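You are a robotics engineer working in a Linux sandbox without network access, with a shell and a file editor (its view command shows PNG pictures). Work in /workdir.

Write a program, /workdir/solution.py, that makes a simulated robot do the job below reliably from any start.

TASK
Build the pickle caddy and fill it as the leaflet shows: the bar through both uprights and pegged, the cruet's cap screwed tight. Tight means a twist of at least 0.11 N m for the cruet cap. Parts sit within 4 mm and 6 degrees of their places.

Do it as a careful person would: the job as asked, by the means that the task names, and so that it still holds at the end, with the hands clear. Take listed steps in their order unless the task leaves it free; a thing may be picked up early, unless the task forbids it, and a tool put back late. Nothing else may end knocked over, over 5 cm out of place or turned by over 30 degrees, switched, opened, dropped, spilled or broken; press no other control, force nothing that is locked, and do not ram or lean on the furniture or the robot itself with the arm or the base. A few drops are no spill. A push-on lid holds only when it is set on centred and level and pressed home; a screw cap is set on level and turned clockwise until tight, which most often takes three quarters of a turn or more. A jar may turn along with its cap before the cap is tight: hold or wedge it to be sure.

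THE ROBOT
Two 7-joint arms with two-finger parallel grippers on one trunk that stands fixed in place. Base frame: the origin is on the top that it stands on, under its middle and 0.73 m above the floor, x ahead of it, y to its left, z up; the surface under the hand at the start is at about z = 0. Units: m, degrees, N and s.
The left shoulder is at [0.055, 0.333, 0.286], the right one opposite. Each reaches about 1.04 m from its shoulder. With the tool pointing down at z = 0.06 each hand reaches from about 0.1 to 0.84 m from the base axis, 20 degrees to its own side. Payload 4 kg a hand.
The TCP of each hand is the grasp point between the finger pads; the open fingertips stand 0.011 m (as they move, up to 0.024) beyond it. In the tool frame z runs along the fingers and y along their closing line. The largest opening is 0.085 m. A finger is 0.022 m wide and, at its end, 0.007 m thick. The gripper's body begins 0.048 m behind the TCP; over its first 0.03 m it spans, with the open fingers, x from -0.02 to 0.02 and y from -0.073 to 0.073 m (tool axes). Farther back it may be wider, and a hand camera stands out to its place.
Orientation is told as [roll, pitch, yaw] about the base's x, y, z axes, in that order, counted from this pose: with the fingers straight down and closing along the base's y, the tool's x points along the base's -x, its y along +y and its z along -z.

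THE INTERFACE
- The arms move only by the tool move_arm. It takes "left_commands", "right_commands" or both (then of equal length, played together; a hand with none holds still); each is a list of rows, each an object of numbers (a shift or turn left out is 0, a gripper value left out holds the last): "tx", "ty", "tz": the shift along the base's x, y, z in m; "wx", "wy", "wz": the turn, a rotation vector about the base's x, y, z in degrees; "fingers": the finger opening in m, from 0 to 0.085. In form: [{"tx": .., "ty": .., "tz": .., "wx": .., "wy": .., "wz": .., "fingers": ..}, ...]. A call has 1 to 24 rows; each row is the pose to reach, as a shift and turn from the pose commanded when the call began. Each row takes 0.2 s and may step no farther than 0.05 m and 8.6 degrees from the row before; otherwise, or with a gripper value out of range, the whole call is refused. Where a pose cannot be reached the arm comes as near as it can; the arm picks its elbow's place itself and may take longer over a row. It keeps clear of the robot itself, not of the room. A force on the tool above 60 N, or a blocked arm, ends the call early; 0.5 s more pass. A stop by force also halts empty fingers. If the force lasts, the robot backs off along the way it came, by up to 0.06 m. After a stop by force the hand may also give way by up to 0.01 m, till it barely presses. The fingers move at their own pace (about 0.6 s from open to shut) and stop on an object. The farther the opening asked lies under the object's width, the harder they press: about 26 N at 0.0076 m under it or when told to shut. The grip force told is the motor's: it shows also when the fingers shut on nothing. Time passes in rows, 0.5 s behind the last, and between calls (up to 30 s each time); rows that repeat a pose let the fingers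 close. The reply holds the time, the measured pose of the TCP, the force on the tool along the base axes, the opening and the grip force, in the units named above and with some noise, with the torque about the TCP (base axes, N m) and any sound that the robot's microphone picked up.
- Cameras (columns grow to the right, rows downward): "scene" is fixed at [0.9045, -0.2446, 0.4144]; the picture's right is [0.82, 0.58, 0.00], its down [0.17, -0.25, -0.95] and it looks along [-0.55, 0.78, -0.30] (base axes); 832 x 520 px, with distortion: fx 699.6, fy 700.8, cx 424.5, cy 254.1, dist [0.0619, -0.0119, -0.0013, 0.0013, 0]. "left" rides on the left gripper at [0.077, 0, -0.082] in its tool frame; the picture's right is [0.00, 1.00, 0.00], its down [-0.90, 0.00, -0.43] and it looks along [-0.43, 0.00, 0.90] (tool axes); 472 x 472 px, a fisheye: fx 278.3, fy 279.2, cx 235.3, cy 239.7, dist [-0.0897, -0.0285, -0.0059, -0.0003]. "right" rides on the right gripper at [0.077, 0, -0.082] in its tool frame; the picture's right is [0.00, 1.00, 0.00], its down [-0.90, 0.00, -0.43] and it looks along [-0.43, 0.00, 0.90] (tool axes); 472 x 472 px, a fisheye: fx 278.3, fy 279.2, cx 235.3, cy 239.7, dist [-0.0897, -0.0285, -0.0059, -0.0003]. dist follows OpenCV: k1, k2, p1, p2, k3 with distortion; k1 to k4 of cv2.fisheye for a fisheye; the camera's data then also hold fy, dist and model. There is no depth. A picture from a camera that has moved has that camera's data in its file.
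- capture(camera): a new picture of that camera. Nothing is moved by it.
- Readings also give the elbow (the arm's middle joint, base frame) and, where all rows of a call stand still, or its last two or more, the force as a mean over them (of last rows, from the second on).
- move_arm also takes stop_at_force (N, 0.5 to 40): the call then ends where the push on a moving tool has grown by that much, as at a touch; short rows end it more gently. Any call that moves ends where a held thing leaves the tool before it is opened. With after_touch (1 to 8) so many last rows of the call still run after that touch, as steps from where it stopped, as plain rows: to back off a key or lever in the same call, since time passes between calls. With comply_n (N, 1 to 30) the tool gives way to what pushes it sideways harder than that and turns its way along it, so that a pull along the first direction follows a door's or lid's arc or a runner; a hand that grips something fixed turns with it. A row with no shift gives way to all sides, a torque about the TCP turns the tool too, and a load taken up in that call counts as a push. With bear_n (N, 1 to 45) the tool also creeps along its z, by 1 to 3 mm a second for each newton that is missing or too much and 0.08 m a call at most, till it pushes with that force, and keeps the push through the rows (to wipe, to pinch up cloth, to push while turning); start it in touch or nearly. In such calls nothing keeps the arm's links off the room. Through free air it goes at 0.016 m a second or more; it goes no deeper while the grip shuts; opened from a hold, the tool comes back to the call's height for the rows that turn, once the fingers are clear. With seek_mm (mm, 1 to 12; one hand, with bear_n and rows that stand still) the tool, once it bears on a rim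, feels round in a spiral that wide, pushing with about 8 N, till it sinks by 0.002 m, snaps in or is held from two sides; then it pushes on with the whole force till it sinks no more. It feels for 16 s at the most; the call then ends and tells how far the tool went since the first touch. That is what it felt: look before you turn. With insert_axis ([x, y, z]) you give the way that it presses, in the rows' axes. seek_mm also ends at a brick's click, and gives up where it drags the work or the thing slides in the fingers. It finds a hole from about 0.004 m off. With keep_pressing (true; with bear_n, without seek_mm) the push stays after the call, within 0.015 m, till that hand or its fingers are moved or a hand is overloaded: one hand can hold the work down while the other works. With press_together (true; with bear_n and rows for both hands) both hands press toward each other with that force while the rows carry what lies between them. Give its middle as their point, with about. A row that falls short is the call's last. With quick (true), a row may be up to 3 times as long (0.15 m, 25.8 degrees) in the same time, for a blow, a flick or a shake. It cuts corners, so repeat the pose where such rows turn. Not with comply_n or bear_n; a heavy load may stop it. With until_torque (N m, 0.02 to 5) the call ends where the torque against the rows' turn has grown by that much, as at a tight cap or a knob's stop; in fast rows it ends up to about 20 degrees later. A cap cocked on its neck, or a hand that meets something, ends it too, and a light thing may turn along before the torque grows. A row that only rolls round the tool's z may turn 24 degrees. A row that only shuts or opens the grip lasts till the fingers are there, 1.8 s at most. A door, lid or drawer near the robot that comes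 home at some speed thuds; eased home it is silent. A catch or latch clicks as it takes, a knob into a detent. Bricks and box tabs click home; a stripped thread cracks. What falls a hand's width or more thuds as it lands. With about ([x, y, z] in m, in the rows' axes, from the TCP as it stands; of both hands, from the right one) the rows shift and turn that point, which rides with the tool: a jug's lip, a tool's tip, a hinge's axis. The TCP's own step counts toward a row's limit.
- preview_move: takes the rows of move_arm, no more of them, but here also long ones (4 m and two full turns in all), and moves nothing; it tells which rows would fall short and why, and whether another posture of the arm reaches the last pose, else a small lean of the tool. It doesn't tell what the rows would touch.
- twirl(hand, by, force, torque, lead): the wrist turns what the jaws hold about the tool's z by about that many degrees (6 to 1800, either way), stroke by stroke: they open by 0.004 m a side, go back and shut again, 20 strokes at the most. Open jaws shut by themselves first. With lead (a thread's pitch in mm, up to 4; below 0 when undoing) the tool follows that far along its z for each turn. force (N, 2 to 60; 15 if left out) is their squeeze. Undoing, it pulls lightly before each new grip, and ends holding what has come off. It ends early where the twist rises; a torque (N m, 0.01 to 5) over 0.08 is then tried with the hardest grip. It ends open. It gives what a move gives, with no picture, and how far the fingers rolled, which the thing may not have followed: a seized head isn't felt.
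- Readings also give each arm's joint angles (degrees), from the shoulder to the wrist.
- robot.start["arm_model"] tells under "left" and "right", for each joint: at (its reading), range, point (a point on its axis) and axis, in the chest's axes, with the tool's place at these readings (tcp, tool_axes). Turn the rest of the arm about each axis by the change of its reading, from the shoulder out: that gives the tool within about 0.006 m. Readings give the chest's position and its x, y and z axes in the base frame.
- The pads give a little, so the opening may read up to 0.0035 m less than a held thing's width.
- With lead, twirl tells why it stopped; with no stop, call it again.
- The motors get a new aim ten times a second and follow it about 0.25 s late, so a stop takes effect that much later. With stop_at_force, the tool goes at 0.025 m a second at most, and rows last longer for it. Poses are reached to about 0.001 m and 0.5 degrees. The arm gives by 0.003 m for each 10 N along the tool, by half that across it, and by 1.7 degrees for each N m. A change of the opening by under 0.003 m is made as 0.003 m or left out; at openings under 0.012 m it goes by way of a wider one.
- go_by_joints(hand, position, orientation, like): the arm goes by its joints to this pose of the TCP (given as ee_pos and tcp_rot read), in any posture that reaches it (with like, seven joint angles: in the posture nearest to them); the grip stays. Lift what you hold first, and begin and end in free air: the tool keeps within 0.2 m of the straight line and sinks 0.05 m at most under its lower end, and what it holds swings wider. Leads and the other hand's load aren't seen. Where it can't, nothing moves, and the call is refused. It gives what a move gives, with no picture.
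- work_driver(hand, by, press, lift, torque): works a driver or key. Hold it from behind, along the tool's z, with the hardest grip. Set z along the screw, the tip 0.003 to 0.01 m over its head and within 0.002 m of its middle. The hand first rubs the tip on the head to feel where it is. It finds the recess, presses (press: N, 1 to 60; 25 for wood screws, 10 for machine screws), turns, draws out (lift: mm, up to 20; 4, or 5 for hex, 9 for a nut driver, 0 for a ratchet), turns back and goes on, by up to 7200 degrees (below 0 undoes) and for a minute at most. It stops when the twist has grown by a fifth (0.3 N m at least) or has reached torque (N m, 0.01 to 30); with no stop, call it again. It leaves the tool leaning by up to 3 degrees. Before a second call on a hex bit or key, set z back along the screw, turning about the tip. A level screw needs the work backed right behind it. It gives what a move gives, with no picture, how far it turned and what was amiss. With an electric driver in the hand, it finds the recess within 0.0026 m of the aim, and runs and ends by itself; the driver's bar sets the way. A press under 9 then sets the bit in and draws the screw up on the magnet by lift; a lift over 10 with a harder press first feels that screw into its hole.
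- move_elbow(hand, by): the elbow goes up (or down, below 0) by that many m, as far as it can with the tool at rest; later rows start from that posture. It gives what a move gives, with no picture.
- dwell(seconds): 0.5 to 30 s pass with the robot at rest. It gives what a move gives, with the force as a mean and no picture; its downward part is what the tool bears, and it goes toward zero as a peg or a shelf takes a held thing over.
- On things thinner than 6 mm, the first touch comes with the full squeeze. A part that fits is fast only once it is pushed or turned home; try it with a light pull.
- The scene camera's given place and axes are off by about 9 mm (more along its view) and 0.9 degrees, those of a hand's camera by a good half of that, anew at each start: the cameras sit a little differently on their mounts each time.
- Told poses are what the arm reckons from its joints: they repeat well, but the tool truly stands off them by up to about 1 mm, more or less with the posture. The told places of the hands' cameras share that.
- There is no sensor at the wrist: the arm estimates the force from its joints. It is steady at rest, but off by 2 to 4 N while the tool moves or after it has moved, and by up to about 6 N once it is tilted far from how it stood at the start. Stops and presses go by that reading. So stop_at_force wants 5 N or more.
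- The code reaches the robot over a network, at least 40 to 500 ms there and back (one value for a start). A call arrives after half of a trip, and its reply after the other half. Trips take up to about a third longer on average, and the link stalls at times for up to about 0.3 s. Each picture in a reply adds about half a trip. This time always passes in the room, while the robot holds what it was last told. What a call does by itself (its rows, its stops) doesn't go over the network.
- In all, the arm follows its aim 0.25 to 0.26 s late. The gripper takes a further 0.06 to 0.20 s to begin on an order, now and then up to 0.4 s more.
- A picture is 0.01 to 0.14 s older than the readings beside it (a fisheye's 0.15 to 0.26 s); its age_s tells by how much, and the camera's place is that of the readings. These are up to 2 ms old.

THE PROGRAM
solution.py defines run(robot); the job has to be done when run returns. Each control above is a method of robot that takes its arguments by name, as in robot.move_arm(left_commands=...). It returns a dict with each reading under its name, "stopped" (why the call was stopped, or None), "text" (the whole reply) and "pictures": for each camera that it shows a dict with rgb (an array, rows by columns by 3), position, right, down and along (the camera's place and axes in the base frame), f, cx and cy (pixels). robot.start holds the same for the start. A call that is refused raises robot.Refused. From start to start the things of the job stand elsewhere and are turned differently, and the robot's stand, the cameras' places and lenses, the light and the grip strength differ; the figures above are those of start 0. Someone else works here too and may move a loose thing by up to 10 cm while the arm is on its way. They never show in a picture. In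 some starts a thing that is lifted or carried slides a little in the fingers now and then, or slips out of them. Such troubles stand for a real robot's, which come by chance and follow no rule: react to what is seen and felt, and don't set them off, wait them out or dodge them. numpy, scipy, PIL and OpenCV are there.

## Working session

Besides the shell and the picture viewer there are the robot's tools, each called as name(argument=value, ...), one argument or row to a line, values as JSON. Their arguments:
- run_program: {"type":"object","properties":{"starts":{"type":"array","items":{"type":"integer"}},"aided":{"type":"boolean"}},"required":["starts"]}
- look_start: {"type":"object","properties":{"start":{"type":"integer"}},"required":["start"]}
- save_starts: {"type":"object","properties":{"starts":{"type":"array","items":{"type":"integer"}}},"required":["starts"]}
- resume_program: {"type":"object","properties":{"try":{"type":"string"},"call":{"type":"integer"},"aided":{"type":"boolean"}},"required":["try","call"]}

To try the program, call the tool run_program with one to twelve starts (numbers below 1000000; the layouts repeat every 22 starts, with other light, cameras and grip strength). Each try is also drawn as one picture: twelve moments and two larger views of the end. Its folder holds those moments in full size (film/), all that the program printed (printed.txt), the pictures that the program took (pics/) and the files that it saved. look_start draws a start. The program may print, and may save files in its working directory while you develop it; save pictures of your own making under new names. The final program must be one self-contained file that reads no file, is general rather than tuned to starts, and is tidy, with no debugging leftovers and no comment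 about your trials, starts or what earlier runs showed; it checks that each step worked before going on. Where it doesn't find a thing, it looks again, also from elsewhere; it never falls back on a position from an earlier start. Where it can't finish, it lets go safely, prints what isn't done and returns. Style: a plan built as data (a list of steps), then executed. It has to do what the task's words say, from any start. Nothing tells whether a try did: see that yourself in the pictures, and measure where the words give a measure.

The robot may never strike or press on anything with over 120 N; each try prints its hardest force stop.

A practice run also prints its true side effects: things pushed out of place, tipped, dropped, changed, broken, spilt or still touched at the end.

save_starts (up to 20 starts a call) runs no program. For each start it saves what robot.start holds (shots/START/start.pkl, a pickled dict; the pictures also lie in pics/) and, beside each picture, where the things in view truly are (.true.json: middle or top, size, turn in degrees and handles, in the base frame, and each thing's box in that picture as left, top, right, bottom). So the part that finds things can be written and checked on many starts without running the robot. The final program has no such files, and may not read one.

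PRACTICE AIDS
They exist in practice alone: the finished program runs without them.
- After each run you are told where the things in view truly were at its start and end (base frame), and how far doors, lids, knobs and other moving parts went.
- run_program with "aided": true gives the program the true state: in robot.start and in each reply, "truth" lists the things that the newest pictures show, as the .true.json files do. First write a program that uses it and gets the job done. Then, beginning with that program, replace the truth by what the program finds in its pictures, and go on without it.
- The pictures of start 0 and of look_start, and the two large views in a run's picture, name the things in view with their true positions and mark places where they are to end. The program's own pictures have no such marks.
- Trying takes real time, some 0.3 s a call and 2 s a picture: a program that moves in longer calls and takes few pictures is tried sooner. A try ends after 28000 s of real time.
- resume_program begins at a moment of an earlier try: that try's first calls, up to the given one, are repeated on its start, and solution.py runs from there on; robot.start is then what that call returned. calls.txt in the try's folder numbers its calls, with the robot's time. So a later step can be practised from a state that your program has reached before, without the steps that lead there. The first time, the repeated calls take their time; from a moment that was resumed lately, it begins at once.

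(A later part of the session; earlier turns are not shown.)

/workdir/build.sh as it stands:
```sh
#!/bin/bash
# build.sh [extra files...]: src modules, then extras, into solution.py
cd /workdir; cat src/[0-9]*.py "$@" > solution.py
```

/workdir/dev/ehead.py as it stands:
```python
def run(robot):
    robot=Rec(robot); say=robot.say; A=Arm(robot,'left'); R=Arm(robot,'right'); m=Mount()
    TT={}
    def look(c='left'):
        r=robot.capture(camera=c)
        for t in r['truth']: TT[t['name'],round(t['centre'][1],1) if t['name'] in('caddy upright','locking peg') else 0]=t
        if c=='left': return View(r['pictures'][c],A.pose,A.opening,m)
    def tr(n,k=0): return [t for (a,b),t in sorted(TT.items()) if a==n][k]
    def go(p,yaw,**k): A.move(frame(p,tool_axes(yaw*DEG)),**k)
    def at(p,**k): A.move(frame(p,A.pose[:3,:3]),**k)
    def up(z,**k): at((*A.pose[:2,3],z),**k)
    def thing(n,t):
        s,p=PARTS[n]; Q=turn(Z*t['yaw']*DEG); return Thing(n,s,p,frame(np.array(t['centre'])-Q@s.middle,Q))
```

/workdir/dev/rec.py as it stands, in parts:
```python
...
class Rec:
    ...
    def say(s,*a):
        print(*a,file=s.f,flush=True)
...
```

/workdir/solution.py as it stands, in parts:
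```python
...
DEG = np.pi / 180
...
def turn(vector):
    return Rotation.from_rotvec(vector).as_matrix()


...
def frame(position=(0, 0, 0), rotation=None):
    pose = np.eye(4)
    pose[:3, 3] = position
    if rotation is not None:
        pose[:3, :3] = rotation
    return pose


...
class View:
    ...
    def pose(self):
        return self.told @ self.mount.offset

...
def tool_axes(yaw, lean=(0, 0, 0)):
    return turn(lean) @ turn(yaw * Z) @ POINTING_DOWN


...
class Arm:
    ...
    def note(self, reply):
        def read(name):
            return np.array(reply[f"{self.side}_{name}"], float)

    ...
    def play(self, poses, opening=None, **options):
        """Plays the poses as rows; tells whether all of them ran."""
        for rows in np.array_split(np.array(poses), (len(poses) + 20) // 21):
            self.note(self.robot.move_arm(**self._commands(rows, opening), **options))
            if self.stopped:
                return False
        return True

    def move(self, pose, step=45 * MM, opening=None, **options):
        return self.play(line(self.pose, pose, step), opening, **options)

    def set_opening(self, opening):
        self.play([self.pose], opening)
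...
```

View /workdir/pics/a.png

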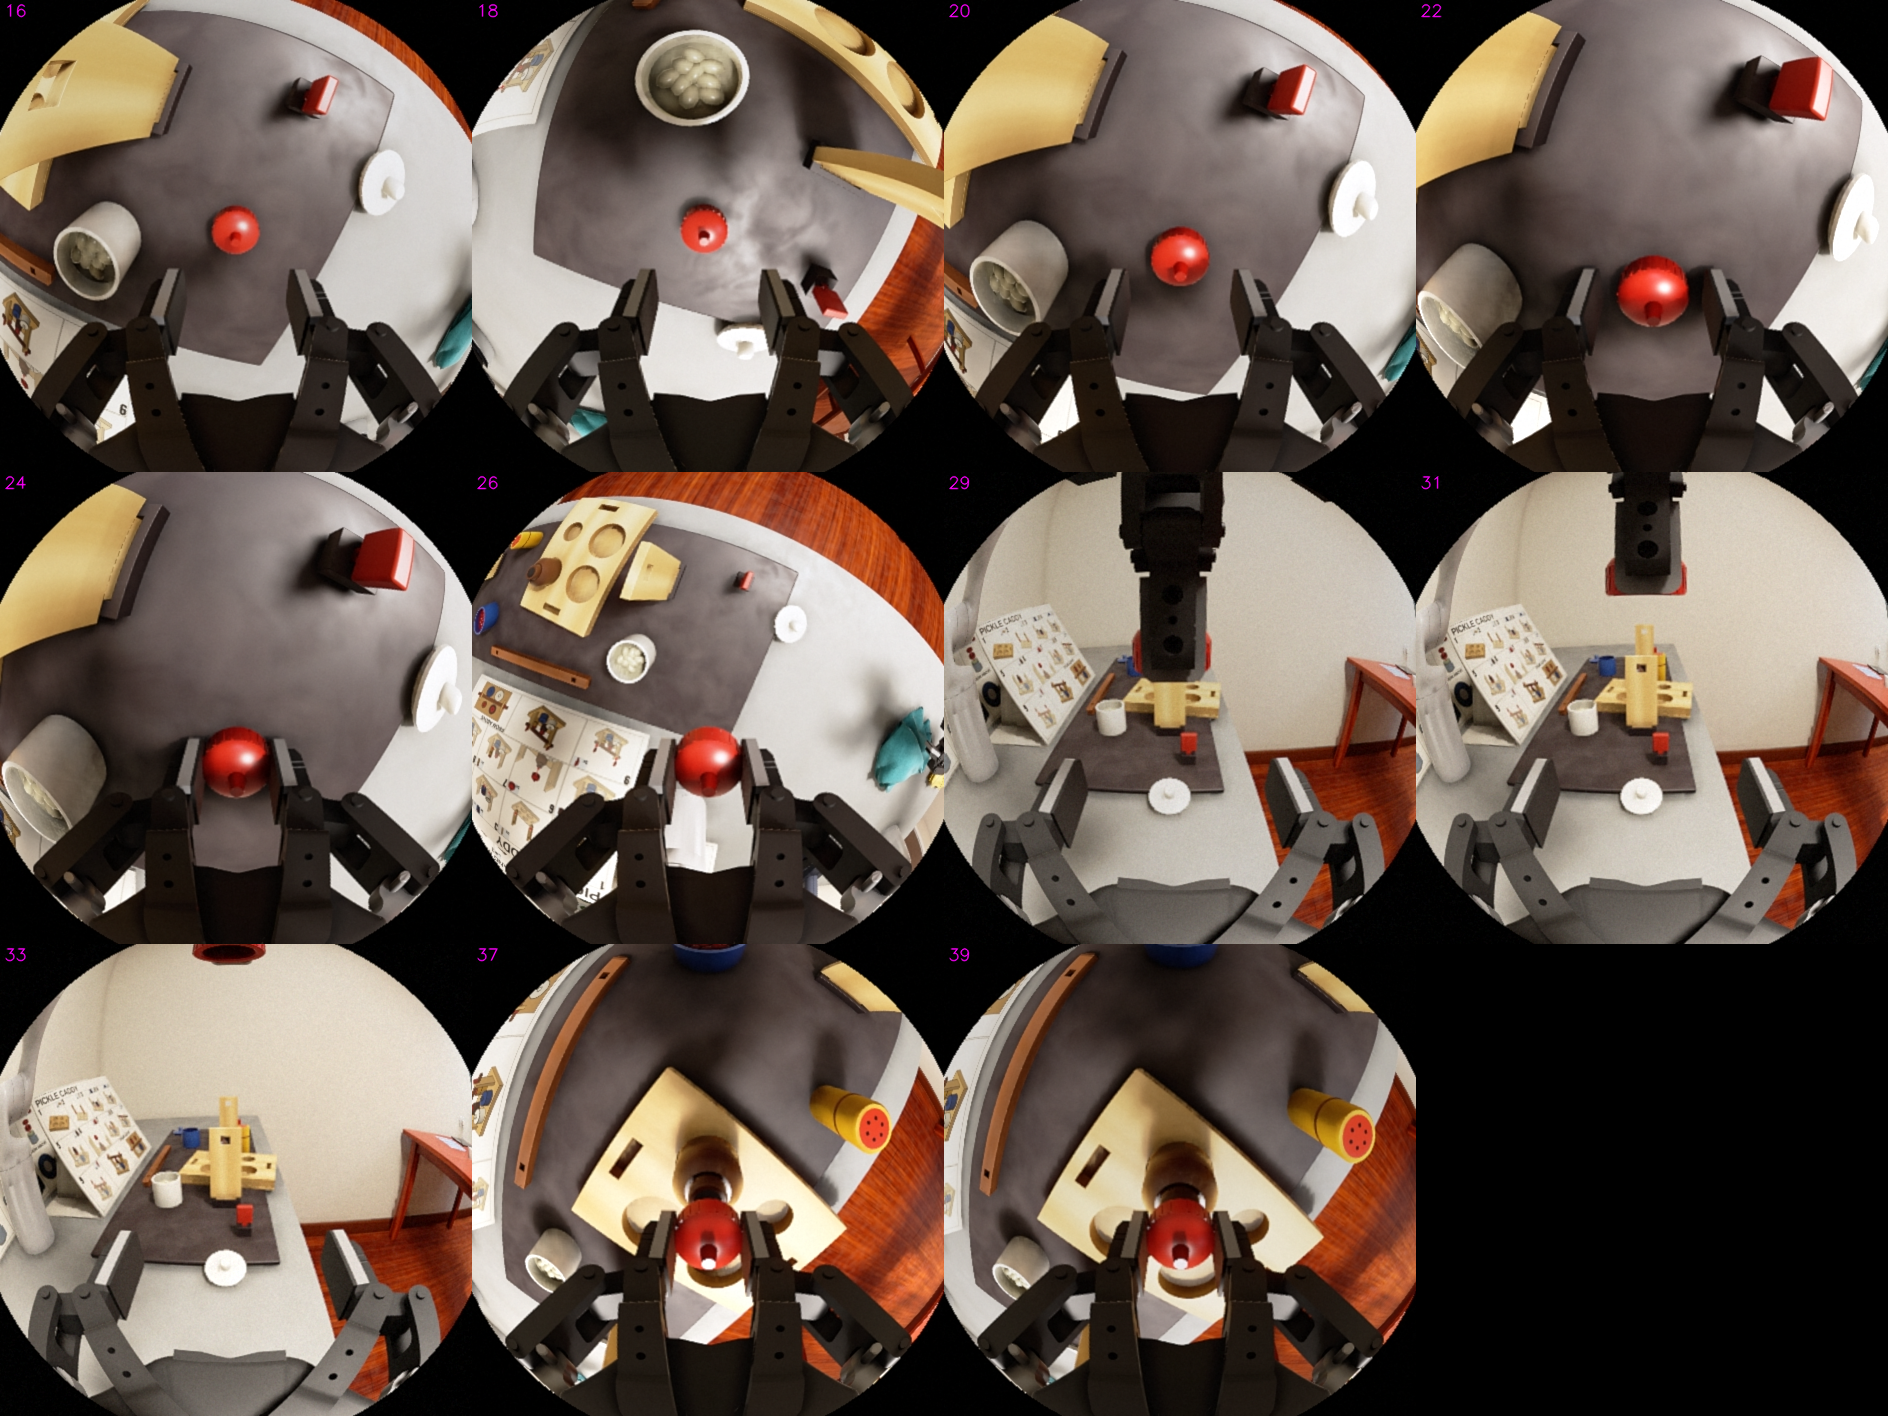

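```bash
cd /workdir && cat > dev/e6.py <<'E'
    at((0.4157,0.6608,0.120)); up(0.098,step=0.002,stop_at_force=7); look()
    robot.dwell(seconds=0.5)
    for stroke in range(8):
        p0=A.pose.copy(); say('stroke',stroke)
        for k in range(2):
            A.play([frame(A.pose[:3,3],turn(-Z*a*DEG)@A.pose[:3,:3]) for a in (0,0,0,5,10,15,20,25,30,35,40,45,45,45)],bear_n=15,until_torque=0.2)
            if A.stopped: break
        st=A.stopped; look()
        if st and stroke>0: break
        A.set_opening(0.042); look(); A.move(frame(A.pose[:3,3],p0[:3,:3])); A.set_opening(0.02)
    A.note(robot.dwell(seconds=0.5))
    A.set_opening(0.042); A.note(robot.dwell(seconds=0.5)); look(); up(0.2); look()
E
cat dev/ehead.py dev/e6.py > /tmp/e.py; ./build.sh dev/rec.py /tmp/e.py; python3 -c "exec(open('solution.py').read())"
```

```text
(no output)
```

resume_program(
  try="009_start8",
  call=70,
  aided=true,
)

```text
start 8: the program ran to its end; ended at 115 s after 19 calls; force stops 0; side effects: none; picture: runs/010_start8/film.png
truly, at the start (base frame, m): caddy base middle [0.445, 0.618, 0.024], turned -10.0 degrees; white pickle crock middle [0.323, 0.482, 0.038], turned 90.0 degrees; blue pickle crock middle [0.321, 0.826, 0.038], turned -56.0 degrees; soy cruet middle [0.354, 0.395, 0.049], turned 3.0 degrees; chilli shaker middle [0.478, 0.753, 0.052], turned -178.0 degrees; caddy upright middle [0.438, 0.467, 0.085], turned 90.0 degrees; locking peg middle [0.468, 0.377, 0.038], turned 90.0 degrees; caddy upright middle [0.436, 0.867, 0.085], turned 90.0 degrees; locking peg middle [0.466, 0.957, 0.038], turned 90.0 degrees; carrying bar middle [0.257, 0.667, 0.02], turned 90.0 degrees; white crock lid middle [0.439, 0.291, 0.02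], turned 26.0 degrees; blue crock lid middle [0.262, 0.967, 0.025], turned -76.0 degrees; cruet cap middle [0.236, 0.445, 0.026], turned 40.0 degrees; pickle caddy leaflet middle [0.094, 0.634, 0.133], turned 92.0 degrees; teal t-shirt middle [0.328, -0.09, 0.022], its own corners (two of the hem, then the upper outer ends) [[0.379, -0.067, 0.003], [0.324, -0.096, 0.002], [0.296, -0.028, 0.001], [0.372, -0.205, 0.002]], the middle of its top edge [0.283, -0.125, 0.002], 22% lying open; black board middle [0.367, 0.667, 0.015], turned 90.0 degrees
truly, at the end (base frame, m): caddy base middle [0.445, 0.619, 0.024], turned -10.0 degrees; white pickle crock middle [0.323, 0.482, 0.038], turned 90.0 degrees; blue pickle crock middle [0.321, 0.826, 0.038], turned -56.0 degrees; soy cruet middle [0.415, 0.659, 0.055], turned 67.0 degrees; chilli shaker middle [0.478, 0.753, 0.052], turned -178.0 degrees; caddy upright middle [0.437, 0.475, 0.085], turned 90.0 degrees; locking peg middle [0.468, 0.377, 0.038], turned 90.0 degrees; caddy upright middle [0.436, 0.867, 0.085], turned 90.0 degrees; locking peg middle [0.466, 0.957, 0.038], turned 90.0 degrees; carrying bar middle [0.257, 0.667, 0.02], turned 90.0 degrees; white crock lid middle [0.439, 0.291, 0.02], turned 26.0 degrees; blue crock lid middle [0.262, 0.967, 0.025], turned -76.0 degrees; cruet cap middle [0.415, 0.659, 0.099], turned 28.0 degrees; black board middle [0.367, 0.667, 0.015], turned 90.0 degrees; teal t-shirt middle [0.328, -0.09, 0.022], its own corners (two of the hem, then the upper outer ends) [[0.379, -0.067, 0.003], [0.324, -0.096, 0.002], [0.296, -0.028, 0.001], [0.372, -0.205, 0.002]], the middle of its top edge [0.283, -0.125, 0.002], 22% lying open; pickle caddy leaflet middle [0.094, 0.634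, 0.133], turned 92.0 degrees
```

```bash
cd /workdir && tail -3 runs/009_start8/calls.txt; cat runs/010_start8/log.txt | grep -v capt | cut -c1-300
```

```text
69 89.7 s capture
70 91.3 s move_arm
71 91.4 s capture
  #1 move 1  t92 [415.8, 660.6, 119.6] [-0.3, 0.0, -59.9] F [-0.7, 0.0, 2.0] T [0.07, -0.13, 0.06] op31.6 g24 [-35, 35, 12, 94, -9, 51, -69] 
  #2 move 11 {'stop_at_force': 7} t94 [415.9, 661.1, 110.3] [-0.3, 0.0, -59.9] F [-0.2, -1.3, 1.6] T [0.25, -0.01, 0.02] op31.6 g24 [-35, 36, 12, 94, -9, 50, -69] ["stopped in row 9 (left hand): the force on the tool changed by as much as was asked; the commanded pose now lies on the row's line, as 
  #4 dwel 0 {'seconds': 0.5} t95 [415.9, 661.2, 110.3] [-0.3, 0.0, -59.9] F [-0.3, -1.4, 1.7] T [0.23, -0.01, 0.01] op31.6 g24 [-35, 36, 12, 94, -9, 50, -69] 
stroke 0
  #5 move 14 {'bear_n': 15, 'until_torque': 0.2} t99 [416.9, 662.0, 107.1] [0.0, 0.2, -104.9] F [-4.6, -1.0, 14.0] T [-0.09, -0.3, -0.11] op31.6 g24 [-42, 36, 0, 94, 0, 48, -31] 
  #6 move 14 {'bear_n': 15, 'until_torque': 0.2} t102 [417.9, 661.7, 106.8] [-0.1, 0.0, -147.0] F [-0.9, -1.3, 1.1] T [0.06, -0.01, 0.02] op31.6 g24 [-49, 37, -10, 94, 8, 49, 2] ['stopped in row 12 (left hand): the torque grew by the amount asked; the commanded pose is now the measured one']
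  #8 move 1  t104 [418.2, 661.7, 106.6] [-0.1, 0.0, -147.0] F [0.4, -0.5, 1.2] T [0.03, 0.09, -0.02] op42.5 g0 [-49, 37, -10, 94, 8, 49, 2] 
  #10 move 11  t106 [418.3, 661.5, 106.8] [-0.4, 0.0, -59.8] F [0.7, -1.1, 1.7] T [0.16, 0.15, -0.13] op42.5 g0 [-33, 37, 14, 94, -11, 50, -67] 
  #11 move 1  t108 [418.2, 661.5, 106.7] [-0.4, 0.0, -59.9] F [0.3, -1.3, 1.9] T [0.17, 0.18, -0.13] op31.6 g25 [-33, 37, 14, 94, -11, 50, -67] 
stroke 1
  #12 move 14 {'bear_n': 15, 'until_torque': 0.2} t110 [417.3, 661.4, 106.0] [-0.5, 0.0, -77.8] F [-0.8, -0.3, 0.5] T [0.02, -0.07, 0.11] op31.6 g26 [-36, 37, 10, 94, -7, 49, -52] ['stopped in row 8 (left hand): the torque grew by the amount asked; the commanded pose is now the measured one']
  #14 dwel 0 {'seconds': 0.5} t111 [417.4, 661.5, 106.0] [-0.5, 0.0, -77.9] F [-1.0, -0.4, 0.3] T [0.04, -0.1, 0.08] op31.6 g25 [-36, 37, 10, 94, -7, 49, -52] 
  #15 move 1  t112 [417.5, 661.6, 106.0] [-0.5, 0.0, -77.9] F [-0.5, 0.1, 0.1] T [0.03, -0.11, 0.09] op42.5 g0 [-36, 37, 10, 94, -7, 49, -52] 
  #16 dwel 0 {'seconds': 0.5} t113 [417.4, 661.6, 106.0] [-0.5, 0.0, -77.9] F [-0.5, 0.1, 0.1] T [0.03, -0.1, 0.09] op42.5 g0 [-36, 37, 10, 94, -7, 49, -52] 
  #18 move 3  t115 [417.7, 661.3, 198.7] [-0.5, 0.0, -77.9] F [1.1, -0.1, 0.5] T [-0.1, 0.3, -0.2] op42.5 g0 [-35, 29, 11, 87, -6, 63, -53] 
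```

```bash
cd /workdir && cat > dev/e7.py <<'E'
    for stroke in range(6):
        p0=A.pose.copy(); say('stroke',stroke)
        for k in range(4):
            A.play([frame(A.pose[:3,3],turn(-Z*a*DEG)@A.pose[:3,:3]) for a in ((0,0,0,0) if k==0 else ())+(6,12,18,24,24,24,24)],bear_n=15,keep_pressing=True)
            look(); say('     ====',tr('cruet cap')['yaw'],tr('cruet cap')['centre'],tr('soy cruet')['yaw'],tr('caddy base')['yaw'],'Tz',A.torque[2],'Fz',A.force[2],'z',A.pose[2,3])
        A.set_opening(0.042); A.move(frame((0.4157,0.6605,0.106),tool_axes(-60*DEG))); A.set_opening(0.02)
    say(tr('cruet cap'))
    A.set_opening(0.042);  up(0.2); look()
E
cat dev/ehead.py dev/e7.py > /tmp/e.py; ./build.sh dev/rec.py /tmp/e.py; python3 -c "exec(open('solution.py').read())"; sed -n 80,84p runs/010_start8/calls.txt
```

```text
80 106.4 s move_arm
81 107.6 s move_arm
82 109.7 s move_arm
83 109.8 s capture
84 110.9 s dwell
```

resume_program(
  try="010_start8",
  call=81,
  aided=true,
)

```text
start 8: the program ran to its end; ended at 196 s after 69 calls; force stops 0; side effects: none; picture: runs/011_start8/film.png
truly, at the start (base frame, m): caddy base middle [0.445, 0.618, 0.024], turned -10.0 degrees; white pickle crock middle [0.323, 0.482, 0.038], turned 90.0 degrees; blue pickle crock middle [0.321, 0.826, 0.038], turned -56.0 degrees; soy cruet middle [0.354, 0.395, 0.049], turned 3.0 degrees; chilli shaker middle [0.478, 0.753, 0.052], turned -178.0 degrees; caddy upright middle [0.438, 0.467, 0.085], turned 90.0 degrees; locking peg middle [0.468, 0.377, 0.038], turned 90.0 degrees; caddy upright middle [0.436, 0.867, 0.085], turned 90.0 degrees; locking peg middle [0.466, 0.957, 0.038], turned 90.0 degrees; carrying bar middle [0.257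, 0.667, 0.02], turned 90.0 degrees; white crock lid middle [0.439, 0.291, 0.02], turned 26.0 degrees; blue crock lid middle [0.262, 0.967, 0.025], turned -76.0 degrees; cruet cap middle [0.236, 0.445, 0.026], turned 40.0 degrees; pickle caddy leaflet middle [0.094, 0.634, 0.133], turned 92.0 degrees; teal t-shirt middle [0.328, -0.09, 0.022], its own corners (two of the hem, then the upper outer ends) [[0.379, -0.067, 0.003], [0.324, -0.096, 0.002], [0.296, -0.028, 0.001], [0.372, -0.205, 0.002]], the middle of its top edge [0.283, -0.125, 0.002], 22% lying open; black board middle [0.367, 0.667, 0.015], turned 90.0 degrees
truly, at the end (base frame, m): caddy base middle [0.447, 0.62, 0.024], turned -10.0 degrees; white pickle crock middle [0.323, 0.482, 0.038], turned 90.0 degrees; blue pickle crock middle [0.321, 0.826, 0.038], turned -56.0 degrees; soy cruet middle [0.418, 0.662, 0.055], turned 63.0 degrees; chilli shaker middle [0.479, 0.753, 0.052], turned -178.0 degrees; caddy upright middle [0.437, 0.475, 0.085], turned 90.0 degrees; locking peg middle [0.468, 0.378, 0.038], turned 90.0 degrees; caddy upright middle [0.436, 0.867, 0.085], turned 90.0 degrees; locking peg middle [0.466, 0.958, 0.038], turned 90.0 degrees; carrying bar middle [0.257, 0.667, 0.02], turned 90.0 degrees; white crock lid middle [0.439, 0.29, 0.02], turned 26.0 degrees; blue crock lid middle [0.262, 0.967, 0.025], turned -76.0 degrees; cruet cap middle [0.418, 0.662, 0.095], turned -143.0 degrees; black board middle [0.367, 0.667, 0.015], turned 90.0 degrees; teal t-shirt middle [0.328, -0.09, 0.022], its own corners (two of the hem, then the upper outer ends) [[0.379, -0.067, 0.003], [0.324, -0.096, 0.002], [0.296, -0.028, 0.001], [0.372, -0.205, 0.002]], the middle of its top edge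 [0.283, -0.125, 0.002], 22% lying open; pickle caddy leaflet middle [0.094, 0.634, 0.133], turned 92.0 degrees
```

```bash
cd /workdir && cat runs/011_start8/log.txt | grep -v capt | grep -E "====|stroke|name|\['" | cut -c1-260
```

```text
stroke 0
     ==== 24.0 [0.418, 0.662, 0.099] 67.0 -10.0 Tz 0.1 Fz 14.9 z 0.1059
     ==== -1.0 [0.418, 0.662, 0.099] 67.0 -10.0 Tz 0.07 Fz 14.6 z 0.1051
     ==== -24.0 [0.418, 0.662, 0.099] 67.0 -10.0 Tz 0.0 Fz 15.0 z 0.1049
     ==== -49.0 [0.418, 0.662, 0.098] 67.0 -10.0 Tz -0.03 Fz 15.5 z 0.1046
stroke 1
     ==== -71.0 [0.417, 0.661, 0.098] 67.0 -10.0 Tz 0.04 Fz 14.3 z 0.1056
     ==== -95.0 [0.417, 0.662, 0.098] 67.0 -10.0 Tz 0.06 Fz 14.3 z 0.1054
     ==== -119.0 [0.418, 0.662, 0.098] 66.0 -10.0 Tz 0.06 Fz 14.3 z 0.1051
     ==== -143.0 [0.418, 0.662, 0.098] 65.0 -10.0 Tz 0.03 Fz 15.0 z 0.1049
stroke 2
     ==== -163.0 [0.417, 0.662, 0.097] 66.0 -10.0 Tz -0.04 Fz 15.4 z 0.1032
     ==== 173.0 [0.417, 0.662, 0.097] 66.0 -10.0 Tz 0.01 Fz 13.6 z 0.1028
     ==== 149.0 [0.418, 0.662, 0.097] 66.0 -10.0 Tz -0.05 Fz 14.7 z 0.1026
     ==== 126.0 [0.418, 0.662, 0.097] 65.0 -10.0 Tz -0.01 Fz 14.5 z 0.1024
stroke 3
     ==== 107.0 [0.418, 0.662, 0.097] 65.0 -10.0 Tz -0.03 Fz 14.7 z 0.1026
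     ==== 84.0 [0.418, 0.662, 0.097] 65.0 -10.0 Tz -0.04 Fz 14.9 z 0.1021
     ==== 60.0 [0.418, 0.662, 0.096] 65.0 -10.0 Tz -0.03 Fz 14.1 z 0.1017
     ==== 36.0 [0.418, 0.662, 0.096] 65.0 -10.0 Tz -0.1 Fz 16.0 z 0.1015
stroke 4
     ==== 17.0 [0.418, 0.662, 0.096] 65.0 -10.0 Tz 0.0 Fz 16.1 z 0.1035
     ==== -6.0 [0.418, 0.662, 0.096] 64.0 -10.0 Tz 0.06 Fz 14.7 z 0.103
     ==== -29.0 [0.418, 0.662, 0.096] 64.0 -10.0 Tz -0.04 Fz 15.1 z 0.1026
     ==== -53.0 [0.418, 0.663, 0.095] 64.0 -10.0 Tz 0.02 Fz 14.6 z 0.1024
stroke 5
     ==== -73.0 [0.417, 0.662, 0.095] 64.0 -10.0 Tz 0.08 Fz 14.1 z 0.1036
     ==== -96.0 [0.417, 0.662, 0.095] 64.0 -10.0 Tz 0.08 Fz 14.8 z 0.1031
     ==== -119.0 [0.417, 0.662, 0.095] 64.0 -10.0 Tz 0.14 Fz 14.2 z 0.1028
     ==== -143.0 [0.418, 0.662, 0.095] 63.0 -10.0 Tz 0.02 Fz 14.6 z 0.1026
{'name': 'cruet cap', 'centre': [0.418, 0.662, 0.095], 'size': [0.032, 0.032, 0.028], 'yaw': -143.0, 'tilt': 0, 'foot_top_z': [0.081, 0.109]}
```

```bash
cd /workdir && tail -6 runs/011_start8/calls.txt; sed -i 's/range(6)/range(4)/; s/(0.4157,0.6605,0.106)/(0.4177,0.6620,0.103)/' dev/e7.py; cat dev/ehead.py dev/e7.py > /tmp/e.py; ./build.sh dev/rec.py /tmp/e.py
```

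```text
145 189.4 s move_arm
146 192.6 s move_arm
147 193.7 s move_arm
148 194.7 s move_arm
149 196.0 s move_arm
150 196.1 s capture
```

resume_program(
  try="011_start8",
  call=147,
  aided=true,
)

```text
start 8: the program ran to its end; ended at 254 s after 47 calls; force stops 0; side effects: none; picture: runs/012_start8/film.png
truly, at the start (base frame, m): caddy base middle [0.445, 0.618, 0.024], turned -10.0 degrees; white pickle crock middle [0.323, 0.482, 0.038], turned 90.0 degrees; blue pickle crock middle [0.321, 0.826, 0.038], turned -56.0 degrees; soy cruet middle [0.354, 0.395, 0.049], turned 3.0 degrees; chilli shaker middle [0.478, 0.753, 0.052], turned -178.0 degrees; caddy upright middle [0.438, 0.467, 0.085], turned 90.0 degrees; locking peg middle [0.468, 0.377, 0.038], turned 90.0 degrees; caddy upright middle [0.436, 0.867, 0.085], turned 90.0 degrees; locking peg middle [0.466, 0.957, 0.038], turned 90.0 degrees; carrying bar middle [0.257, 0.667, 0.02], turned 90.0 degrees; white crock lid middle [0.439, 0.291, 0.02], turned 26.0 degrees; blue crock lid middle [0.262, 0.967, 0.025], turned -76.0 degrees; cruet cap middle [0.236, 0.445, 0.026], turned 40.0 degrees; pickle caddy leaflet middle [0.094, 0.634, 0.133], turned 92.0 degrees; teal t-shirt middle [0.328, -0.09, 0.022], its own corners (two of the hem, then the upper outer ends) [[0.379, -0.067, 0.003], [0.324, -0.096, 0.002], [0.296, -0.028, 0.001], [0.372, -0.205, 0.002]], the middle of its top edge [0.283, -0.125, 0.002], 22% lying open; black board middle [0.367, 0.667, 0.015], turned 90.0 degrees
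truly, at the end (base frame, m): caddy base middle [0.448, 0.621, 0.024], turned -11.0 degrees; white pickle crock middle [0.323, 0.482, 0.038], turned 90.0 degrees; blue pickle crock middle [0.321, 0.826, 0.038], turned -56.0 degrees; soy cruet middle [0.42, 0.663, 0.055], turned 148.0 degrees; chilli shaker middle [0.479, 0.753, 0.052], turned -178.0 degrees; caddy upright middle [0.437, 0.475, 0.085], turned 90.0 degrees; locking peg middle [0.468, 0.378, 0.038], turned 90.0 degrees; caddy upright middle [0.436, 0.867, 0.085], turned 90.0 degrees; locking peg middle [0.466, 0.958, 0.038], turned 90.0 degrees; carrying bar middle [0.257, 0.667, 0.02], turned 90.0 degrees; white crock lid middle [0.439, 0.29, 0.02], turned 26.0 degrees; blue crock lid middle [0.262, 0.967, 0.025], turned -76.0 degrees; cruet cap middle [0.42, 0.663, 0.094], turned -138.0 degrees; black board middle [0.367, 0.667, 0.015], turned 90.0 degrees; teal t-shirt middle [0.328, -0.09, 0.022], its own corners (two of the hem, then the upper outer ends) [[0.379, -0.067, 0.003], [0.324, -0.096, 0.002], [0.296, -0.028, 0.001], [0.372, -0.205, 0.002]], the middle of its top edge [0.283, -0.125, 0.002], 22% lying open; pickle caddy leaflet middle [0.094, 0.634, 0.133], turned 92.0 degrees
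```

```bash
cd /workdir && cat runs/012_start8/log.txt | grep -v capt | grep -E "====|stroke|name|\['" | cut -c1-260
```

```text
stroke 0
     ==== -161.0 [0.418, 0.662, 0.095] 63.0 -10.0 Tz 0.1 Fz 15.0 z 0.1036
     ==== 175.0 [0.418, 0.662, 0.094] 63.0 -10.0 Tz 0.08 Fz 14.4 z 0.1032
     ==== 151.0 [0.418, 0.662, 0.094] 59.0 -10.0 Tz 0.16 Fz 14.6 z 0.1027
     ==== 128.0 [0.419, 0.663, 0.094] 44.0 -10.0 Tz 0.04 Fz 13.9 z 0.1024
stroke 1
     ==== 111.0 [0.419, 0.663, 0.094] 37.0 -11.0 Tz -0.09 Fz 14.7 z 0.1007
     ==== 88.0 [0.419, 0.663, 0.094] 14.0 -11.0 Tz 0.1 Fz 15.6 z 0.0996
     ==== 64.0 [0.419, 0.664, 0.094] -10.0 -11.0 Tz 0.13 Fz 16.3 z 0.0993
     ==== 41.0 [0.419, 0.664, 0.094] -33.0 -11.0 Tz 0.18 Fz 15.6 z 0.0992
stroke 2
     ==== 21.0 [0.419, 0.664, 0.094] -53.0 -11.0 Tz 0.19 Fz 14.8 z 0.1013
     ==== -1.0 [0.419, 0.664, 0.094] -75.0 -11.0 Tz 0.06 Fz 14.8 z 0.1001
     ==== -25.0 [0.42, 0.664, 0.094] -100.0 -11.0 Tz 0.09 Fz 14.9 z 0.0999
     ==== -49.0 [0.419, 0.664, 0.094] -123.0 -11.0 Tz 0.11 Fz 15.9 z 0.0998
stroke 3
     ==== -69.0 [0.419, 0.664, 0.094] -143.0 -11.0 Tz 0.14 Fz 14.4 z 0.1022
     ==== -92.0 [0.42, 0.664, 0.094] -166.0 -11.0 Tz 0.11 Fz 14.6 z 0.1011
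     ==== -116.0 [0.42, 0.664, 0.094] 170.0 -11.0 Tz 0.15 Fz 14.7 z 0.0998
     ==== -139.0 [0.42, 0.664, 0.094] 147.0 -11.0 Tz 0.1 Fz 14.6 z 0.0996
{'name': 'cruet cap', 'centre': [0.42, 0.664, 0.094], 'size': [0.032, 0.032, 0.028], 'yaw': -139.0, 'tilt': 0, 'foot_top_z': [0.08, 0.108]}
```

```bash
cd /workdir && tail -6 runs/012_start8/calls.txt; cat > dev/e8.py <<'E'
    def rep(tag):
        look(); a,b=tr('cruet cap')['yaw'],tr('soy cruet')['yaw']; say('     ====',tag,a,b,'rel',(a-b)%360,tr('cruet cap')['centre'],'Tz',A.torque[2],'Fz',A.force[2],'z',A.pose[2,3])
    def regrip():
        A.set_opening(0.042); say('     ==== opened Tz',A.torque[2]); c=tr('cruet cap')['centre']; A.move(frame((c[0],c[1],0.105),tool_axes(-60*DEG))); A.set_opening(0.02)
    look(); regrip()
    A.note(robot.twirl(hand='left',by=60,torque=0.18,lead=3,force=26)); rep('twirl free'); regrip()
    for N in (22,30,38):
        A.play([A.pose]*5,bear_n=N,keep_pressing=True); rep('press %d'%N)
        for k in range(2):
            A.play([frame(A.pose[:3,3],turn(-Z*a*DEG)@A.pose[:3,:3]) for a in (6,12,18,24)],bear_n=N,keep_pressing=True); rep(N)
        regrip()
    A.play([A.pose]*5,bear_n=30,keep_pressing=True); rep('press')
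    A.note(robot.twirl(hand='left',by=30,torque=0.15,lead=3,force=60)); rep('twirl pressed')
    A.set_opening(0.042);  up(0.2); look()
E
cat dev/ehead.py dev/e8.py > /tmp/e.py; ./build.sh dev/rec.py /tmp/e.py
```

```text
189 246.4 s move_arm
190 249.6 s move_arm
191 250.7 s move_arm
192 251.7 s move_arm
193 253.6 s move_arm
194 253.7 s capture
```

resume_program(
  try="012_start8",
  call=191,
  aided=true,
)

```text
start 8: the program ran to its end; ended at 310 s after 43 calls; force stops 0; side effects: caddy cruet is still touched; picture: runs/013_start8/film.png
truly, at the start (base frame, m): caddy base middle [0.445, 0.618, 0.024], turned -10.0 degrees; white pickle crock middle [0.323, 0.482, 0.038], turned 90.0 degrees; blue pickle crock middle [0.321, 0.826, 0.038], turned -56.0 degrees; soy cruet middle [0.354, 0.395, 0.049], turned 3.0 degrees; chilli shaker middle [0.478, 0.753, 0.052], turned -178.0 degrees; caddy upright middle [0.438, 0.467, 0.085], turned 90.0 degrees; locking peg middle [0.468, 0.377, 0.038], turned 90.0 degrees; caddy upright middle [0.436, 0.867, 0.085], turned 90.0 degrees; locking peg middle [0.466, 0.957, 0.038], turned 90.0 degrees; carrying bar middle [0.257, 0.667, 0.02], turned 90.0 degrees; white crock lid middle [0.439, 0.291, 0.02], turned 26.0 degrees; blue crock lid middle [0.262, 0.967, 0.025], turned -76.0 degrees; cruet cap middle [0.236, 0.445, 0.026], turned 40.0 degrees; pickle caddy leaflet middle [0.094, 0.634, 0.133], turned 92.0 degrees; teal t-shirt middle [0.328, -0.09, 0.022], its own corners (two of the hem, then the upper outer ends) [[0.379, -0.067, 0.003], [0.324, -0.096, 0.002], [0.296, -0.028, 0.001], [0.372, -0.205, 0.002]], the middle of its top edge [0.283, -0.125, 0.002], 22% lying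 open; black board middle [0.367, 0.667, 0.015], turned 90.0 degrees
truly, at the end (base frame, m): caddy base middle [0.45, 0.623, 0.024], turned -12.0 degrees; white pickle crock middle [0.323, 0.482, 0.038], turned 90.0 degrees; blue pickle crock middle [0.321, 0.826, 0.038], turned -56.0 degrees; soy cruet middle [0.422, 0.666, 0.179], turned 2.0 degrees; chilli shaker middle [0.479, 0.753, 0.052], turned -178.0 degrees; caddy upright middle [0.437, 0.475, 0.085], turned 90.0 degrees; locking peg middle [0.468, 0.378, 0.038], turned 90.0 degrees; caddy upright middle [0.436, 0.867, 0.085], turned 90.0 degrees; locking peg middle [0.466, 0.958, 0.038], turned 90.0 degrees; carrying bar middle [0.257, 0.667, 0.02], turned 90.0 degrees; white crock lid middle [0.439, 0.29, 0.02], turned 26.0 degrees; blue crock lid middle [0.262, 0.967, 0.025], turned -76.0 degrees; cruet cap middle [0.422, 0.666, 0.218], turned 76.0 degrees; black board middle [0.367, 0.667, 0.015], turned 90.0 degrees; teal t-shirt middle [0.328, -0.09, 0.022], its own corners (two of the hem, then the upper outer ends) [[0.379, -0.067, 0.003], [0.324, -0.096, 0.002], [0.296, -0.028, 0.001], [0.372, -0.205, 0.002]], the middle of its top edge [0.283, -0.125, 0.002], 22% lying open; pickle caddy leaflet middle [0.094, 0.634, 0.133], turned 92.0 degrees
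```

```bash
cd /workdir && cat runs/013_start8/log.txt | grep -v capt | grep -E "====|stroke|name|\['|twir" | cut -c1-560
```

```text
     ==== opened Tz -0.03
  #5 twir 0 {'hand': 'left', 'by': 60, 'torque': 0.18, 'lead': 3, 'force': 26} t260 [418.6, 662.3, 104.8] [-0.1, -0.3, -119.9] F [-1.4, -2.3, 0.3] T [0.25, -0.14, 0.04] op47.2 g0 [-35, 37, 11, 94, -8, 49, -9] ['fingers rolled: 60.0', 'strokes: 1']
     ==== twirl free 163.0 89.0 rel 74.0 [0.419, 0.663, 0.094] Tz 0.04 Fz 0.3 z 0.1048
     ==== opened Tz 0.04
     ==== press 22 165.0 90.0 rel 75.0 [0.42, 0.663, 0.094] Tz 0.02 Fz 21.0 z 0.1024
     ==== 22 142.0 68.0 rel 74.0 [0.421, 0.665, 0.094] Tz 0.22 Fz 20.8 z 0.0995
     ==== 22 118.0 44.0 rel 74.0 [0.421, 0.665, 0.094] Tz 0.26 Fz 20.8 z 0.0993
     ==== opened Tz 0.09
     ==== press 30 133.0 58.0 rel 75.0 [0.422, 0.665, 0.094] Tz 0.03 Fz 29.0 z 0.0996
     ==== 30 115.0 41.0 rel 74.0 [0.421, 0.666, 0.094] Tz 0.48 Fz 27.1 z 0.0986
     ==== 30 92.0 18.0 rel 74.0 [0.421, 0.666, 0.094] Tz 0.39 Fz 30.4 z 0.0984
     ==== opened Tz 0.12
  #26 move 6  t281 [420.8, 664.0, 94.6] [-0.1, -0.2, -74.1] F [0.6, 0.2, -1.5] T [0.11, 0.13, -0.08] op42.1 g0 [-28, 39, 23, 94, -19, 49, -46] ['stopped in row 5 (left hand): the held thing left the tool; the commanded pose is now the measured one']
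     ==== press 38 103.0 29.0 rel 74.0 [0.423, 0.665, 0.094] Tz -0.12 Fz 38.0 z 0.0986
     ==== 38 82.0 8.0 rel 74.0 [0.422, 0.666, 0.094] Tz 0.16 Fz 39.9 z 0.0981
     ==== 38 60.0 -14.0 rel 74.0 [0.422, 0.666, 0.094] Tz 0.14 Fz 37.3 z 0.0977
     ==== opened Tz 0.1
     ==== press 119.0 45.0 rel 74.0 [0.422, 0.664, 0.094] Tz 0.1 Fz 20.8 z 0.0804
  #39 twir 0 {'hand': 'left', 'by': 30, 'torque': 0.15, 'lead': 3, 'force': 60} t307 [421.9, 665.5, 76.2] [0.0, 0.0, -101.1] F [-1.1, 0.4, 1.1] T [-0.1, -0.14, 0.07] op67.5 g0 [-33, 40, 15, 95, -14, 46, -23] ['fingers rolled: 30.0', 'strokes: 2']
     ==== twirl pressed 76.0 2.0 rel 74.0 [0.423, 0.666, 0.094] Tz 0.07 Fz 1.1 z 0.0762
```

```bash
cd /workdir && cat > dev/e8.py <<'E'
    def rep(tag):
        look(); a,b=tr('cruet cap')['yaw'],tr('soy cruet')['yaw']; say('     ====',tag,a,b,'rel',(a-b)%360,tr('cruet cap')['centre'],'Tz',A.torque[2],'Fz',A.force[2],'z',A.pose[2,3],'op',A.opening)
    A.set_opening(0.042); look(); c=tr('cruet cap')['centre']
    for op,N in ((0.022,25),(0.022,40),(0.026,40),(0.016,40)):
        up(0.135); A.move(frame((c[0],c[1],0.135),tool_axes(-60*DEG)),opening=op); up(0.128); up(0.112,step=0.002,stop_at_force=7); rep('touch')
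        A.play([A.pose]*6,bear_n=N); rep('press %d'%N)
        A.play([frame(A.pose[:3,3],turn(-Z*a*DEG)@A.pose[:3,:3]) for a in (0,0,0,6,12,18,24,30,36,42,48)],bear_n=N); rep(N)
        A.play([frame(A.pose[:3,3],turn(-Z*a*DEG)@A.pose[:3,:3]) for a in (0,0,0,6,12,18,24,30,36,42,48)],bear_n=N); rep(N)
        c=tr('cruet cap')['centre']
    up(0.2); look()
E
cat dev/ehead.py dev/e8.py > /tmp/e.py; ./build.sh dev/rec.py /tmp/e.py
```

```text
(no output)
```

resume_program(
  try="012_start8",
  call=191,
  aided=true,
)

```text
start 8: the program ran to its end; ended at 309 s after 48 calls; force stops 1, the hardest at 60 N; side effects: none; picture: runs/014_start8/film.png
truly, at the start (base frame, m): caddy base middle [0.445, 0.618, 0.024], turned -10.0 degrees; white pickle crock middle [0.323, 0.482, 0.038], turned 90.0 degrees; blue pickle crock middle [0.321, 0.826, 0.038], turned -56.0 degrees; soy cruet middle [0.354, 0.395, 0.049], turned 3.0 degrees; chilli shaker middle [0.478, 0.753, 0.052], turned -178.0 degrees; caddy upright middle [0.438, 0.467, 0.085], turned 90.0 degrees; locking peg middle [0.468, 0.377, 0.038], turned 90.0 degrees; caddy upright middle [0.436, 0.867, 0.085], turned 90.0 degrees; locking peg middle [0.466, 0.957, 0.038], turned 90.0 degrees; carrying bar middle [0.257, 0.667, 0.02], turned 90.0 degrees; white crock lid middle [0.439, 0.291, 0.02], turned 26.0 degrees; blue crock lid middle [0.262, 0.967, 0.025], turned -76.0 degrees; cruet cap middle [0.236, 0.445, 0.026], turned 40.0 degrees; pickle caddy leaflet middle [0.094, 0.634, 0.133], turned 92.0 degrees; teal t-shirt middle [0.328, -0.09, 0.022], its own corners (two of the hem, then the upper outer ends) [[0.379, -0.067, 0.003], [0.324, -0.096, 0.002], [0.296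, -0.028, 0.001], [0.372, -0.205, 0.002]], the middle of its top edge [0.283, -0.125, 0.002], 22% lying open; black board middle [0.367, 0.667, 0.015], turned 90.0 degrees
truly, at the end (base frame, m): caddy base middle [0.429, 0.642, 0.024], turned -14.0 degrees; white pickle crock middle [0.323, 0.482, 0.038], turned 90.0 degrees; blue pickle crock middle [0.321, 0.826, 0.038], turned -56.0 degrees; soy cruet middle [0.401, 0.685, 0.055], turned 111.0 degrees; chilli shaker middle [0.479, 0.753, 0.052], turned -178.0 degrees; caddy upright middle [0.437, 0.475, 0.085], turned 90.0 degrees; locking peg middle [0.468, 0.378, 0.038], turned 90.0 degrees; caddy upright middle [0.436, 0.868, 0.085], turned 90.0 degrees; locking peg middle [0.466, 0.958, 0.038], turned 90.0 degrees; carrying bar middle [0.257, 0.667, 0.02], turned 90.0 degrees; white crock lid middle [0.439, 0.29, 0.02], turned 26.0 degrees; blue crock lid middle [0.262, 0.967, 0.025], turned -76.0 degrees; cruet cap middle [0.401, 0.685, 0.094], turned -175.0 degrees; black board middle [0.367, 0.667, 0.015], turned 90.0 degrees; teal t-shirt middle [0.328, -0.09, 0.022], its own corners (two of the hem, then the upper outer ends) [[0.379, -0.067, 0.003], [0.324, -0.096, 0.002], [0.296, -0.028, 0.001], [0.372, -0.205, 0.002]], the middle of its top edge [0.283, -0.125, 0.002], 22% lying open; pickle caddy leaflet middle [0.094, 0.634, 0.133], turned 92.0 degrees
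```

```bash
cd /workdir && cat runs/014_start8/log.txt | grep -v capt | grep -E "====|bear" | cut -c1-230
```

```text
     ==== touch -138.0 148.0 rel 74.0 [0.42, 0.663, 0.094] Tz -0.06 Fz 2.9 z 0.1197 op 0.0222
  #8 move 6 {'bear_n': 25} t260 [419.8, 664.0, 119.5] [-0.2, -0.1, -59.9] F [-2.2, -4.5, 23.2] T [-0.16, 0.62, -0.02] op20.3 g10 [-25, 37, 27, 93, -20, 54, -59] 
     ==== press 25 -138.0 148.0 rel 74.0 [0.42, 0.663, 0.094] Tz -0.02 Fz 23.2 z 0.1195 op 0.0203
  #10 move 11 {'bear_n': 25} t262 [419.6, 662.7, 120.1] [-0.3, -0.1, -93.8] F [1.8, -1.2, 1.2] T [0.09, 0.37, -0.06] op23.0 g1 [-30, 36, 18, 93, -13, 52, -31] ['stops so far: 1, the hardest at 60 N', 'stopped in row 11 (left hand)
     ==== 25 -153.0 133.0 rel 74.0 [0.42, 0.664, 0.094] Tz -0.06 Fz 1.2 z 0.1201 op 0.023
  #12 move 11 {'bear_n': 25} t266 [420.2, 664.0, 119.7] [-0.6, 0.1, -141.5] F [-4.1, -4.6, 24.3] T [0.15, 0.45, 0.05] op20.7 g4 [-38, 35, 6, 93, -3, 50, 7] ['stops so far: 1, the hardest at 60 N']
     ==== 25 -155.0 131.0 rel 74.0 [0.421, 0.666, 0.094] Tz 0.05 Fz 24.3 z 0.1197 op 0.0207
     ==== touch -155.0 131.0 rel 74.0 [0.42, 0.665, 0.094] Tz 0.11 Fz 3.5 z 0.1204 op 0.0222
  #19 move 6 {'bear_n': 40} t275 [422.3, 667.5, 119.3] [-0.1, 0.0, -60.0] F [-6.1, -4.8, 40.5] T [-0.4, 0.64, 0.13] op25.0 g6 [-25, 38, 27, 92, -20, 54, -59] ['stops so far: 1, the hardest at 60 N']
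     ==== press 40 -155.0 131.0 rel 74.0 [0.421, 0.665, 0.094] Tz 0.13 Fz 40.5 z 0.1193 op 0.025
  #21 move 11 {'bear_n': 40} t278 [420.9, 664.1, 120.2] [-0.4, 0.3, -107.7] F [-11.0, -14.0, 42.5] T [0.15, 0.4, 0.18] op21.5 g9 [-33, 36, 15, 93, -10, 51, -20] ['stops so far: 1, the hardest at 60 N']
     ==== 40 -158.0 128.0 rel 74.0 [0.422, 0.669, 0.095] Tz 0.18 Fz 42.5 z 0.1202 op 0.0215
  #23 move 11 {'bear_n': 40} t281 [421.1, 666.4, 73.5] [0.1, 0.3, -156.0] F [-3.3, -0.9, 6.7] T [0.14, -0.31, 0.11] op62.8 g4 [-42, 40, 0, 95, -1, 44, 20] ['stops so far: 1, the hardest at 60 N']
     ==== 40 -167.0 119.0 rel 74.0 [0.422, 0.666, 0.094] Tz 0.11 Fz 6.7 z 0.0735 op 0.0628
     ==== touch -164.0 121.0 rel 75.0 [0.405, 0.673, 0.097] Tz 0.08 Fz 2.4 z 0.1253 op 0.0265
  #30 move 6 {'bear_n': 40} t290 [427.3, 667.6, 114.8] [1.8, 0.3, -60.4] F [0.0, -5.3, 31.6] T [0.31, -0.23, 0.06] op35.5 g14 [-26, 37, 26, 94, -20, 50, -59] ['stops so far: 1, the hardest at 60 N']
     ==== press 40 -166.0 120.0 rel 74.0 [0.421, 0.68, 0.096] Tz 0.06 Fz 31.6 z 0.1148 op 0.0355
  #32 move 11 {'bear_n': 40} t292 [428.1, 667.5, 100.1] [1.8, 0.3, -60.5] F [-1.1, -1.9, 5.1] T [0.01, -0.23, 0.14] op32.4 g1 [-26, 39, 25, 95, -21, 48, -58] ['stops so far: 1, the hardest at 60 N', 'stopped in row 5 (left hand): 
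     ==== 40 -166.0 119.0 rel 75.0 [0.414, 0.674, 0.095] Tz 0.14 Fz 5.1 z 0.1001 op 0.0324
  #34 move 11 {'bear_n': 40} t294 [433.0, 666.2, 71.5] [0.1, 1.6, -107.7] F [0.7, -12.7, 37.9] T [0.8, 1.14, 0.51] op72.2 g5 [-33, 41, 12, 95, -10, 43, -21] ['stops so far: 1, the hardest at 60 N']
     ==== 40 -171.0 115.0 rel 74.0 [0.408, 0.687, 0.094] Tz 0.51 Fz 37.9 z 0.0715 op 0.0722
     ==== touch -170.0 116.0 rel 74.0 [0.404, 0.685, 0.094] Tz 0.01 Fz 2.2 z 0.1338 op 0.0164
  #41 move 6 {'bear_n': 40} t302 [412.3, 691.1, 131.3] [0.9, 0.1, -59.9] F [-5.6, -6.2, 40.7] T [-0.35, 0.55, 0.06] op17.9 g5 [-29, 37, 26, 91, -19, 55, -58] ['stops so far: 1, the hardest at 60 N']
     ==== press 40 -170.0 116.0 rel 74.0 [0.405, 0.686, 0.094] Tz 0.06 Fz 40.7 z 0.1313 op 0.0179
  #43 move 11 {'bear_n': 40} t305 [415.0, 691.9, 119.3] [1.7, 0.8, -107.9] F [-1.6, -3.2, 31.7] T [-0.38, -0.14, 0.06] op25.0 g13 [-38, 37, 12, 91, -10, 51, -16] ['stops so far: 1, the hardest at 60 N']
     ==== 40 -175.0 111.0 rel 74.0 [0.411, 0.688, 0.096] Tz 0.06 Fz 31.7 z 0.1193 op 0.025
  #45 move 11 {'bear_n': 40} t307 [415.0, 690.5, 105.2] [0.7, 0.6, -129.6] F [-1.0, -0.3, 5.0] T [-0.08, -0.08, -0.11] op27.3 g12 [-42, 38, 6, 91, -6, 49, 0] ['stops so far: 1, the hardest at 60 N', 'stopped in row 8 (left hand): 
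     ==== 40 -175.0 111.0 rel 74.0 [0.402, 0.686, 0.094] Tz -0.11 Fz 5.0 z 0.1052 op 0.0273
```

```bash
cd /workdir && cat > dev/e8.py <<'E'
    def rep(tag):
        look(); a,b=tr('cruet cap')['yaw'],tr('soy cruet')['yaw']; say('     ====',tag,a,b,'rel',(a-b)%360,tr('cruet cap')['centre'],'Tz',A.torque[2],'RT',R.torque,'Fz',A.force[2],'z',A.pose[2,3],'op',A.opening)
    def note(r): A.note(r); R.note(r)
    Q=tool_axes(-90*DEG,(90*DEG,0,0))
    R.move(frame((0.45,0.04,0.185),Q))
    up(0.13,step=0.01); up(0.28); go((0.42,0.3,0.28),-100); go((0.45,0.15,0.25),-140); rep('free')
    c=tr('soy cruet')['centre']; R.move(frame((c[0],c[1]-0.008,c[2]-0.015),Q)); R.set_opening(0.03); note(robot.dwell(seconds=0.5)); rep('held')
    p=A.pose.copy()
    for a in (4,4,4,-4,-4,-4,-8,-8,-8,-8,-8,-8,8,8,8,8,8,8,4,4):
        A.play([frame(A.pose[:3,3],turn(-Z*a*DEG)@A.pose[:3,:3])]*2); note(robot.dwell(seconds=0.5)); rep(a)
    A.set_opening(0.042); A.move(p); A.set_opening(0.02)
    note(robot.twirl(hand='left',by=-90,lead=-3,force=26)); rep('undo')
    for T in (0.06,0.1,0.15,0.2,0.3):
        note(robot.twirl(hand='left',by=120,torque=T,lead=3,force=26)); rep(T); A.move(p)
E
cat dev/ehead.py dev/e8.py > /tmp/e.py; ./build.sh dev/rec.py /tmp/e.py
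```

```text
(no output)
```

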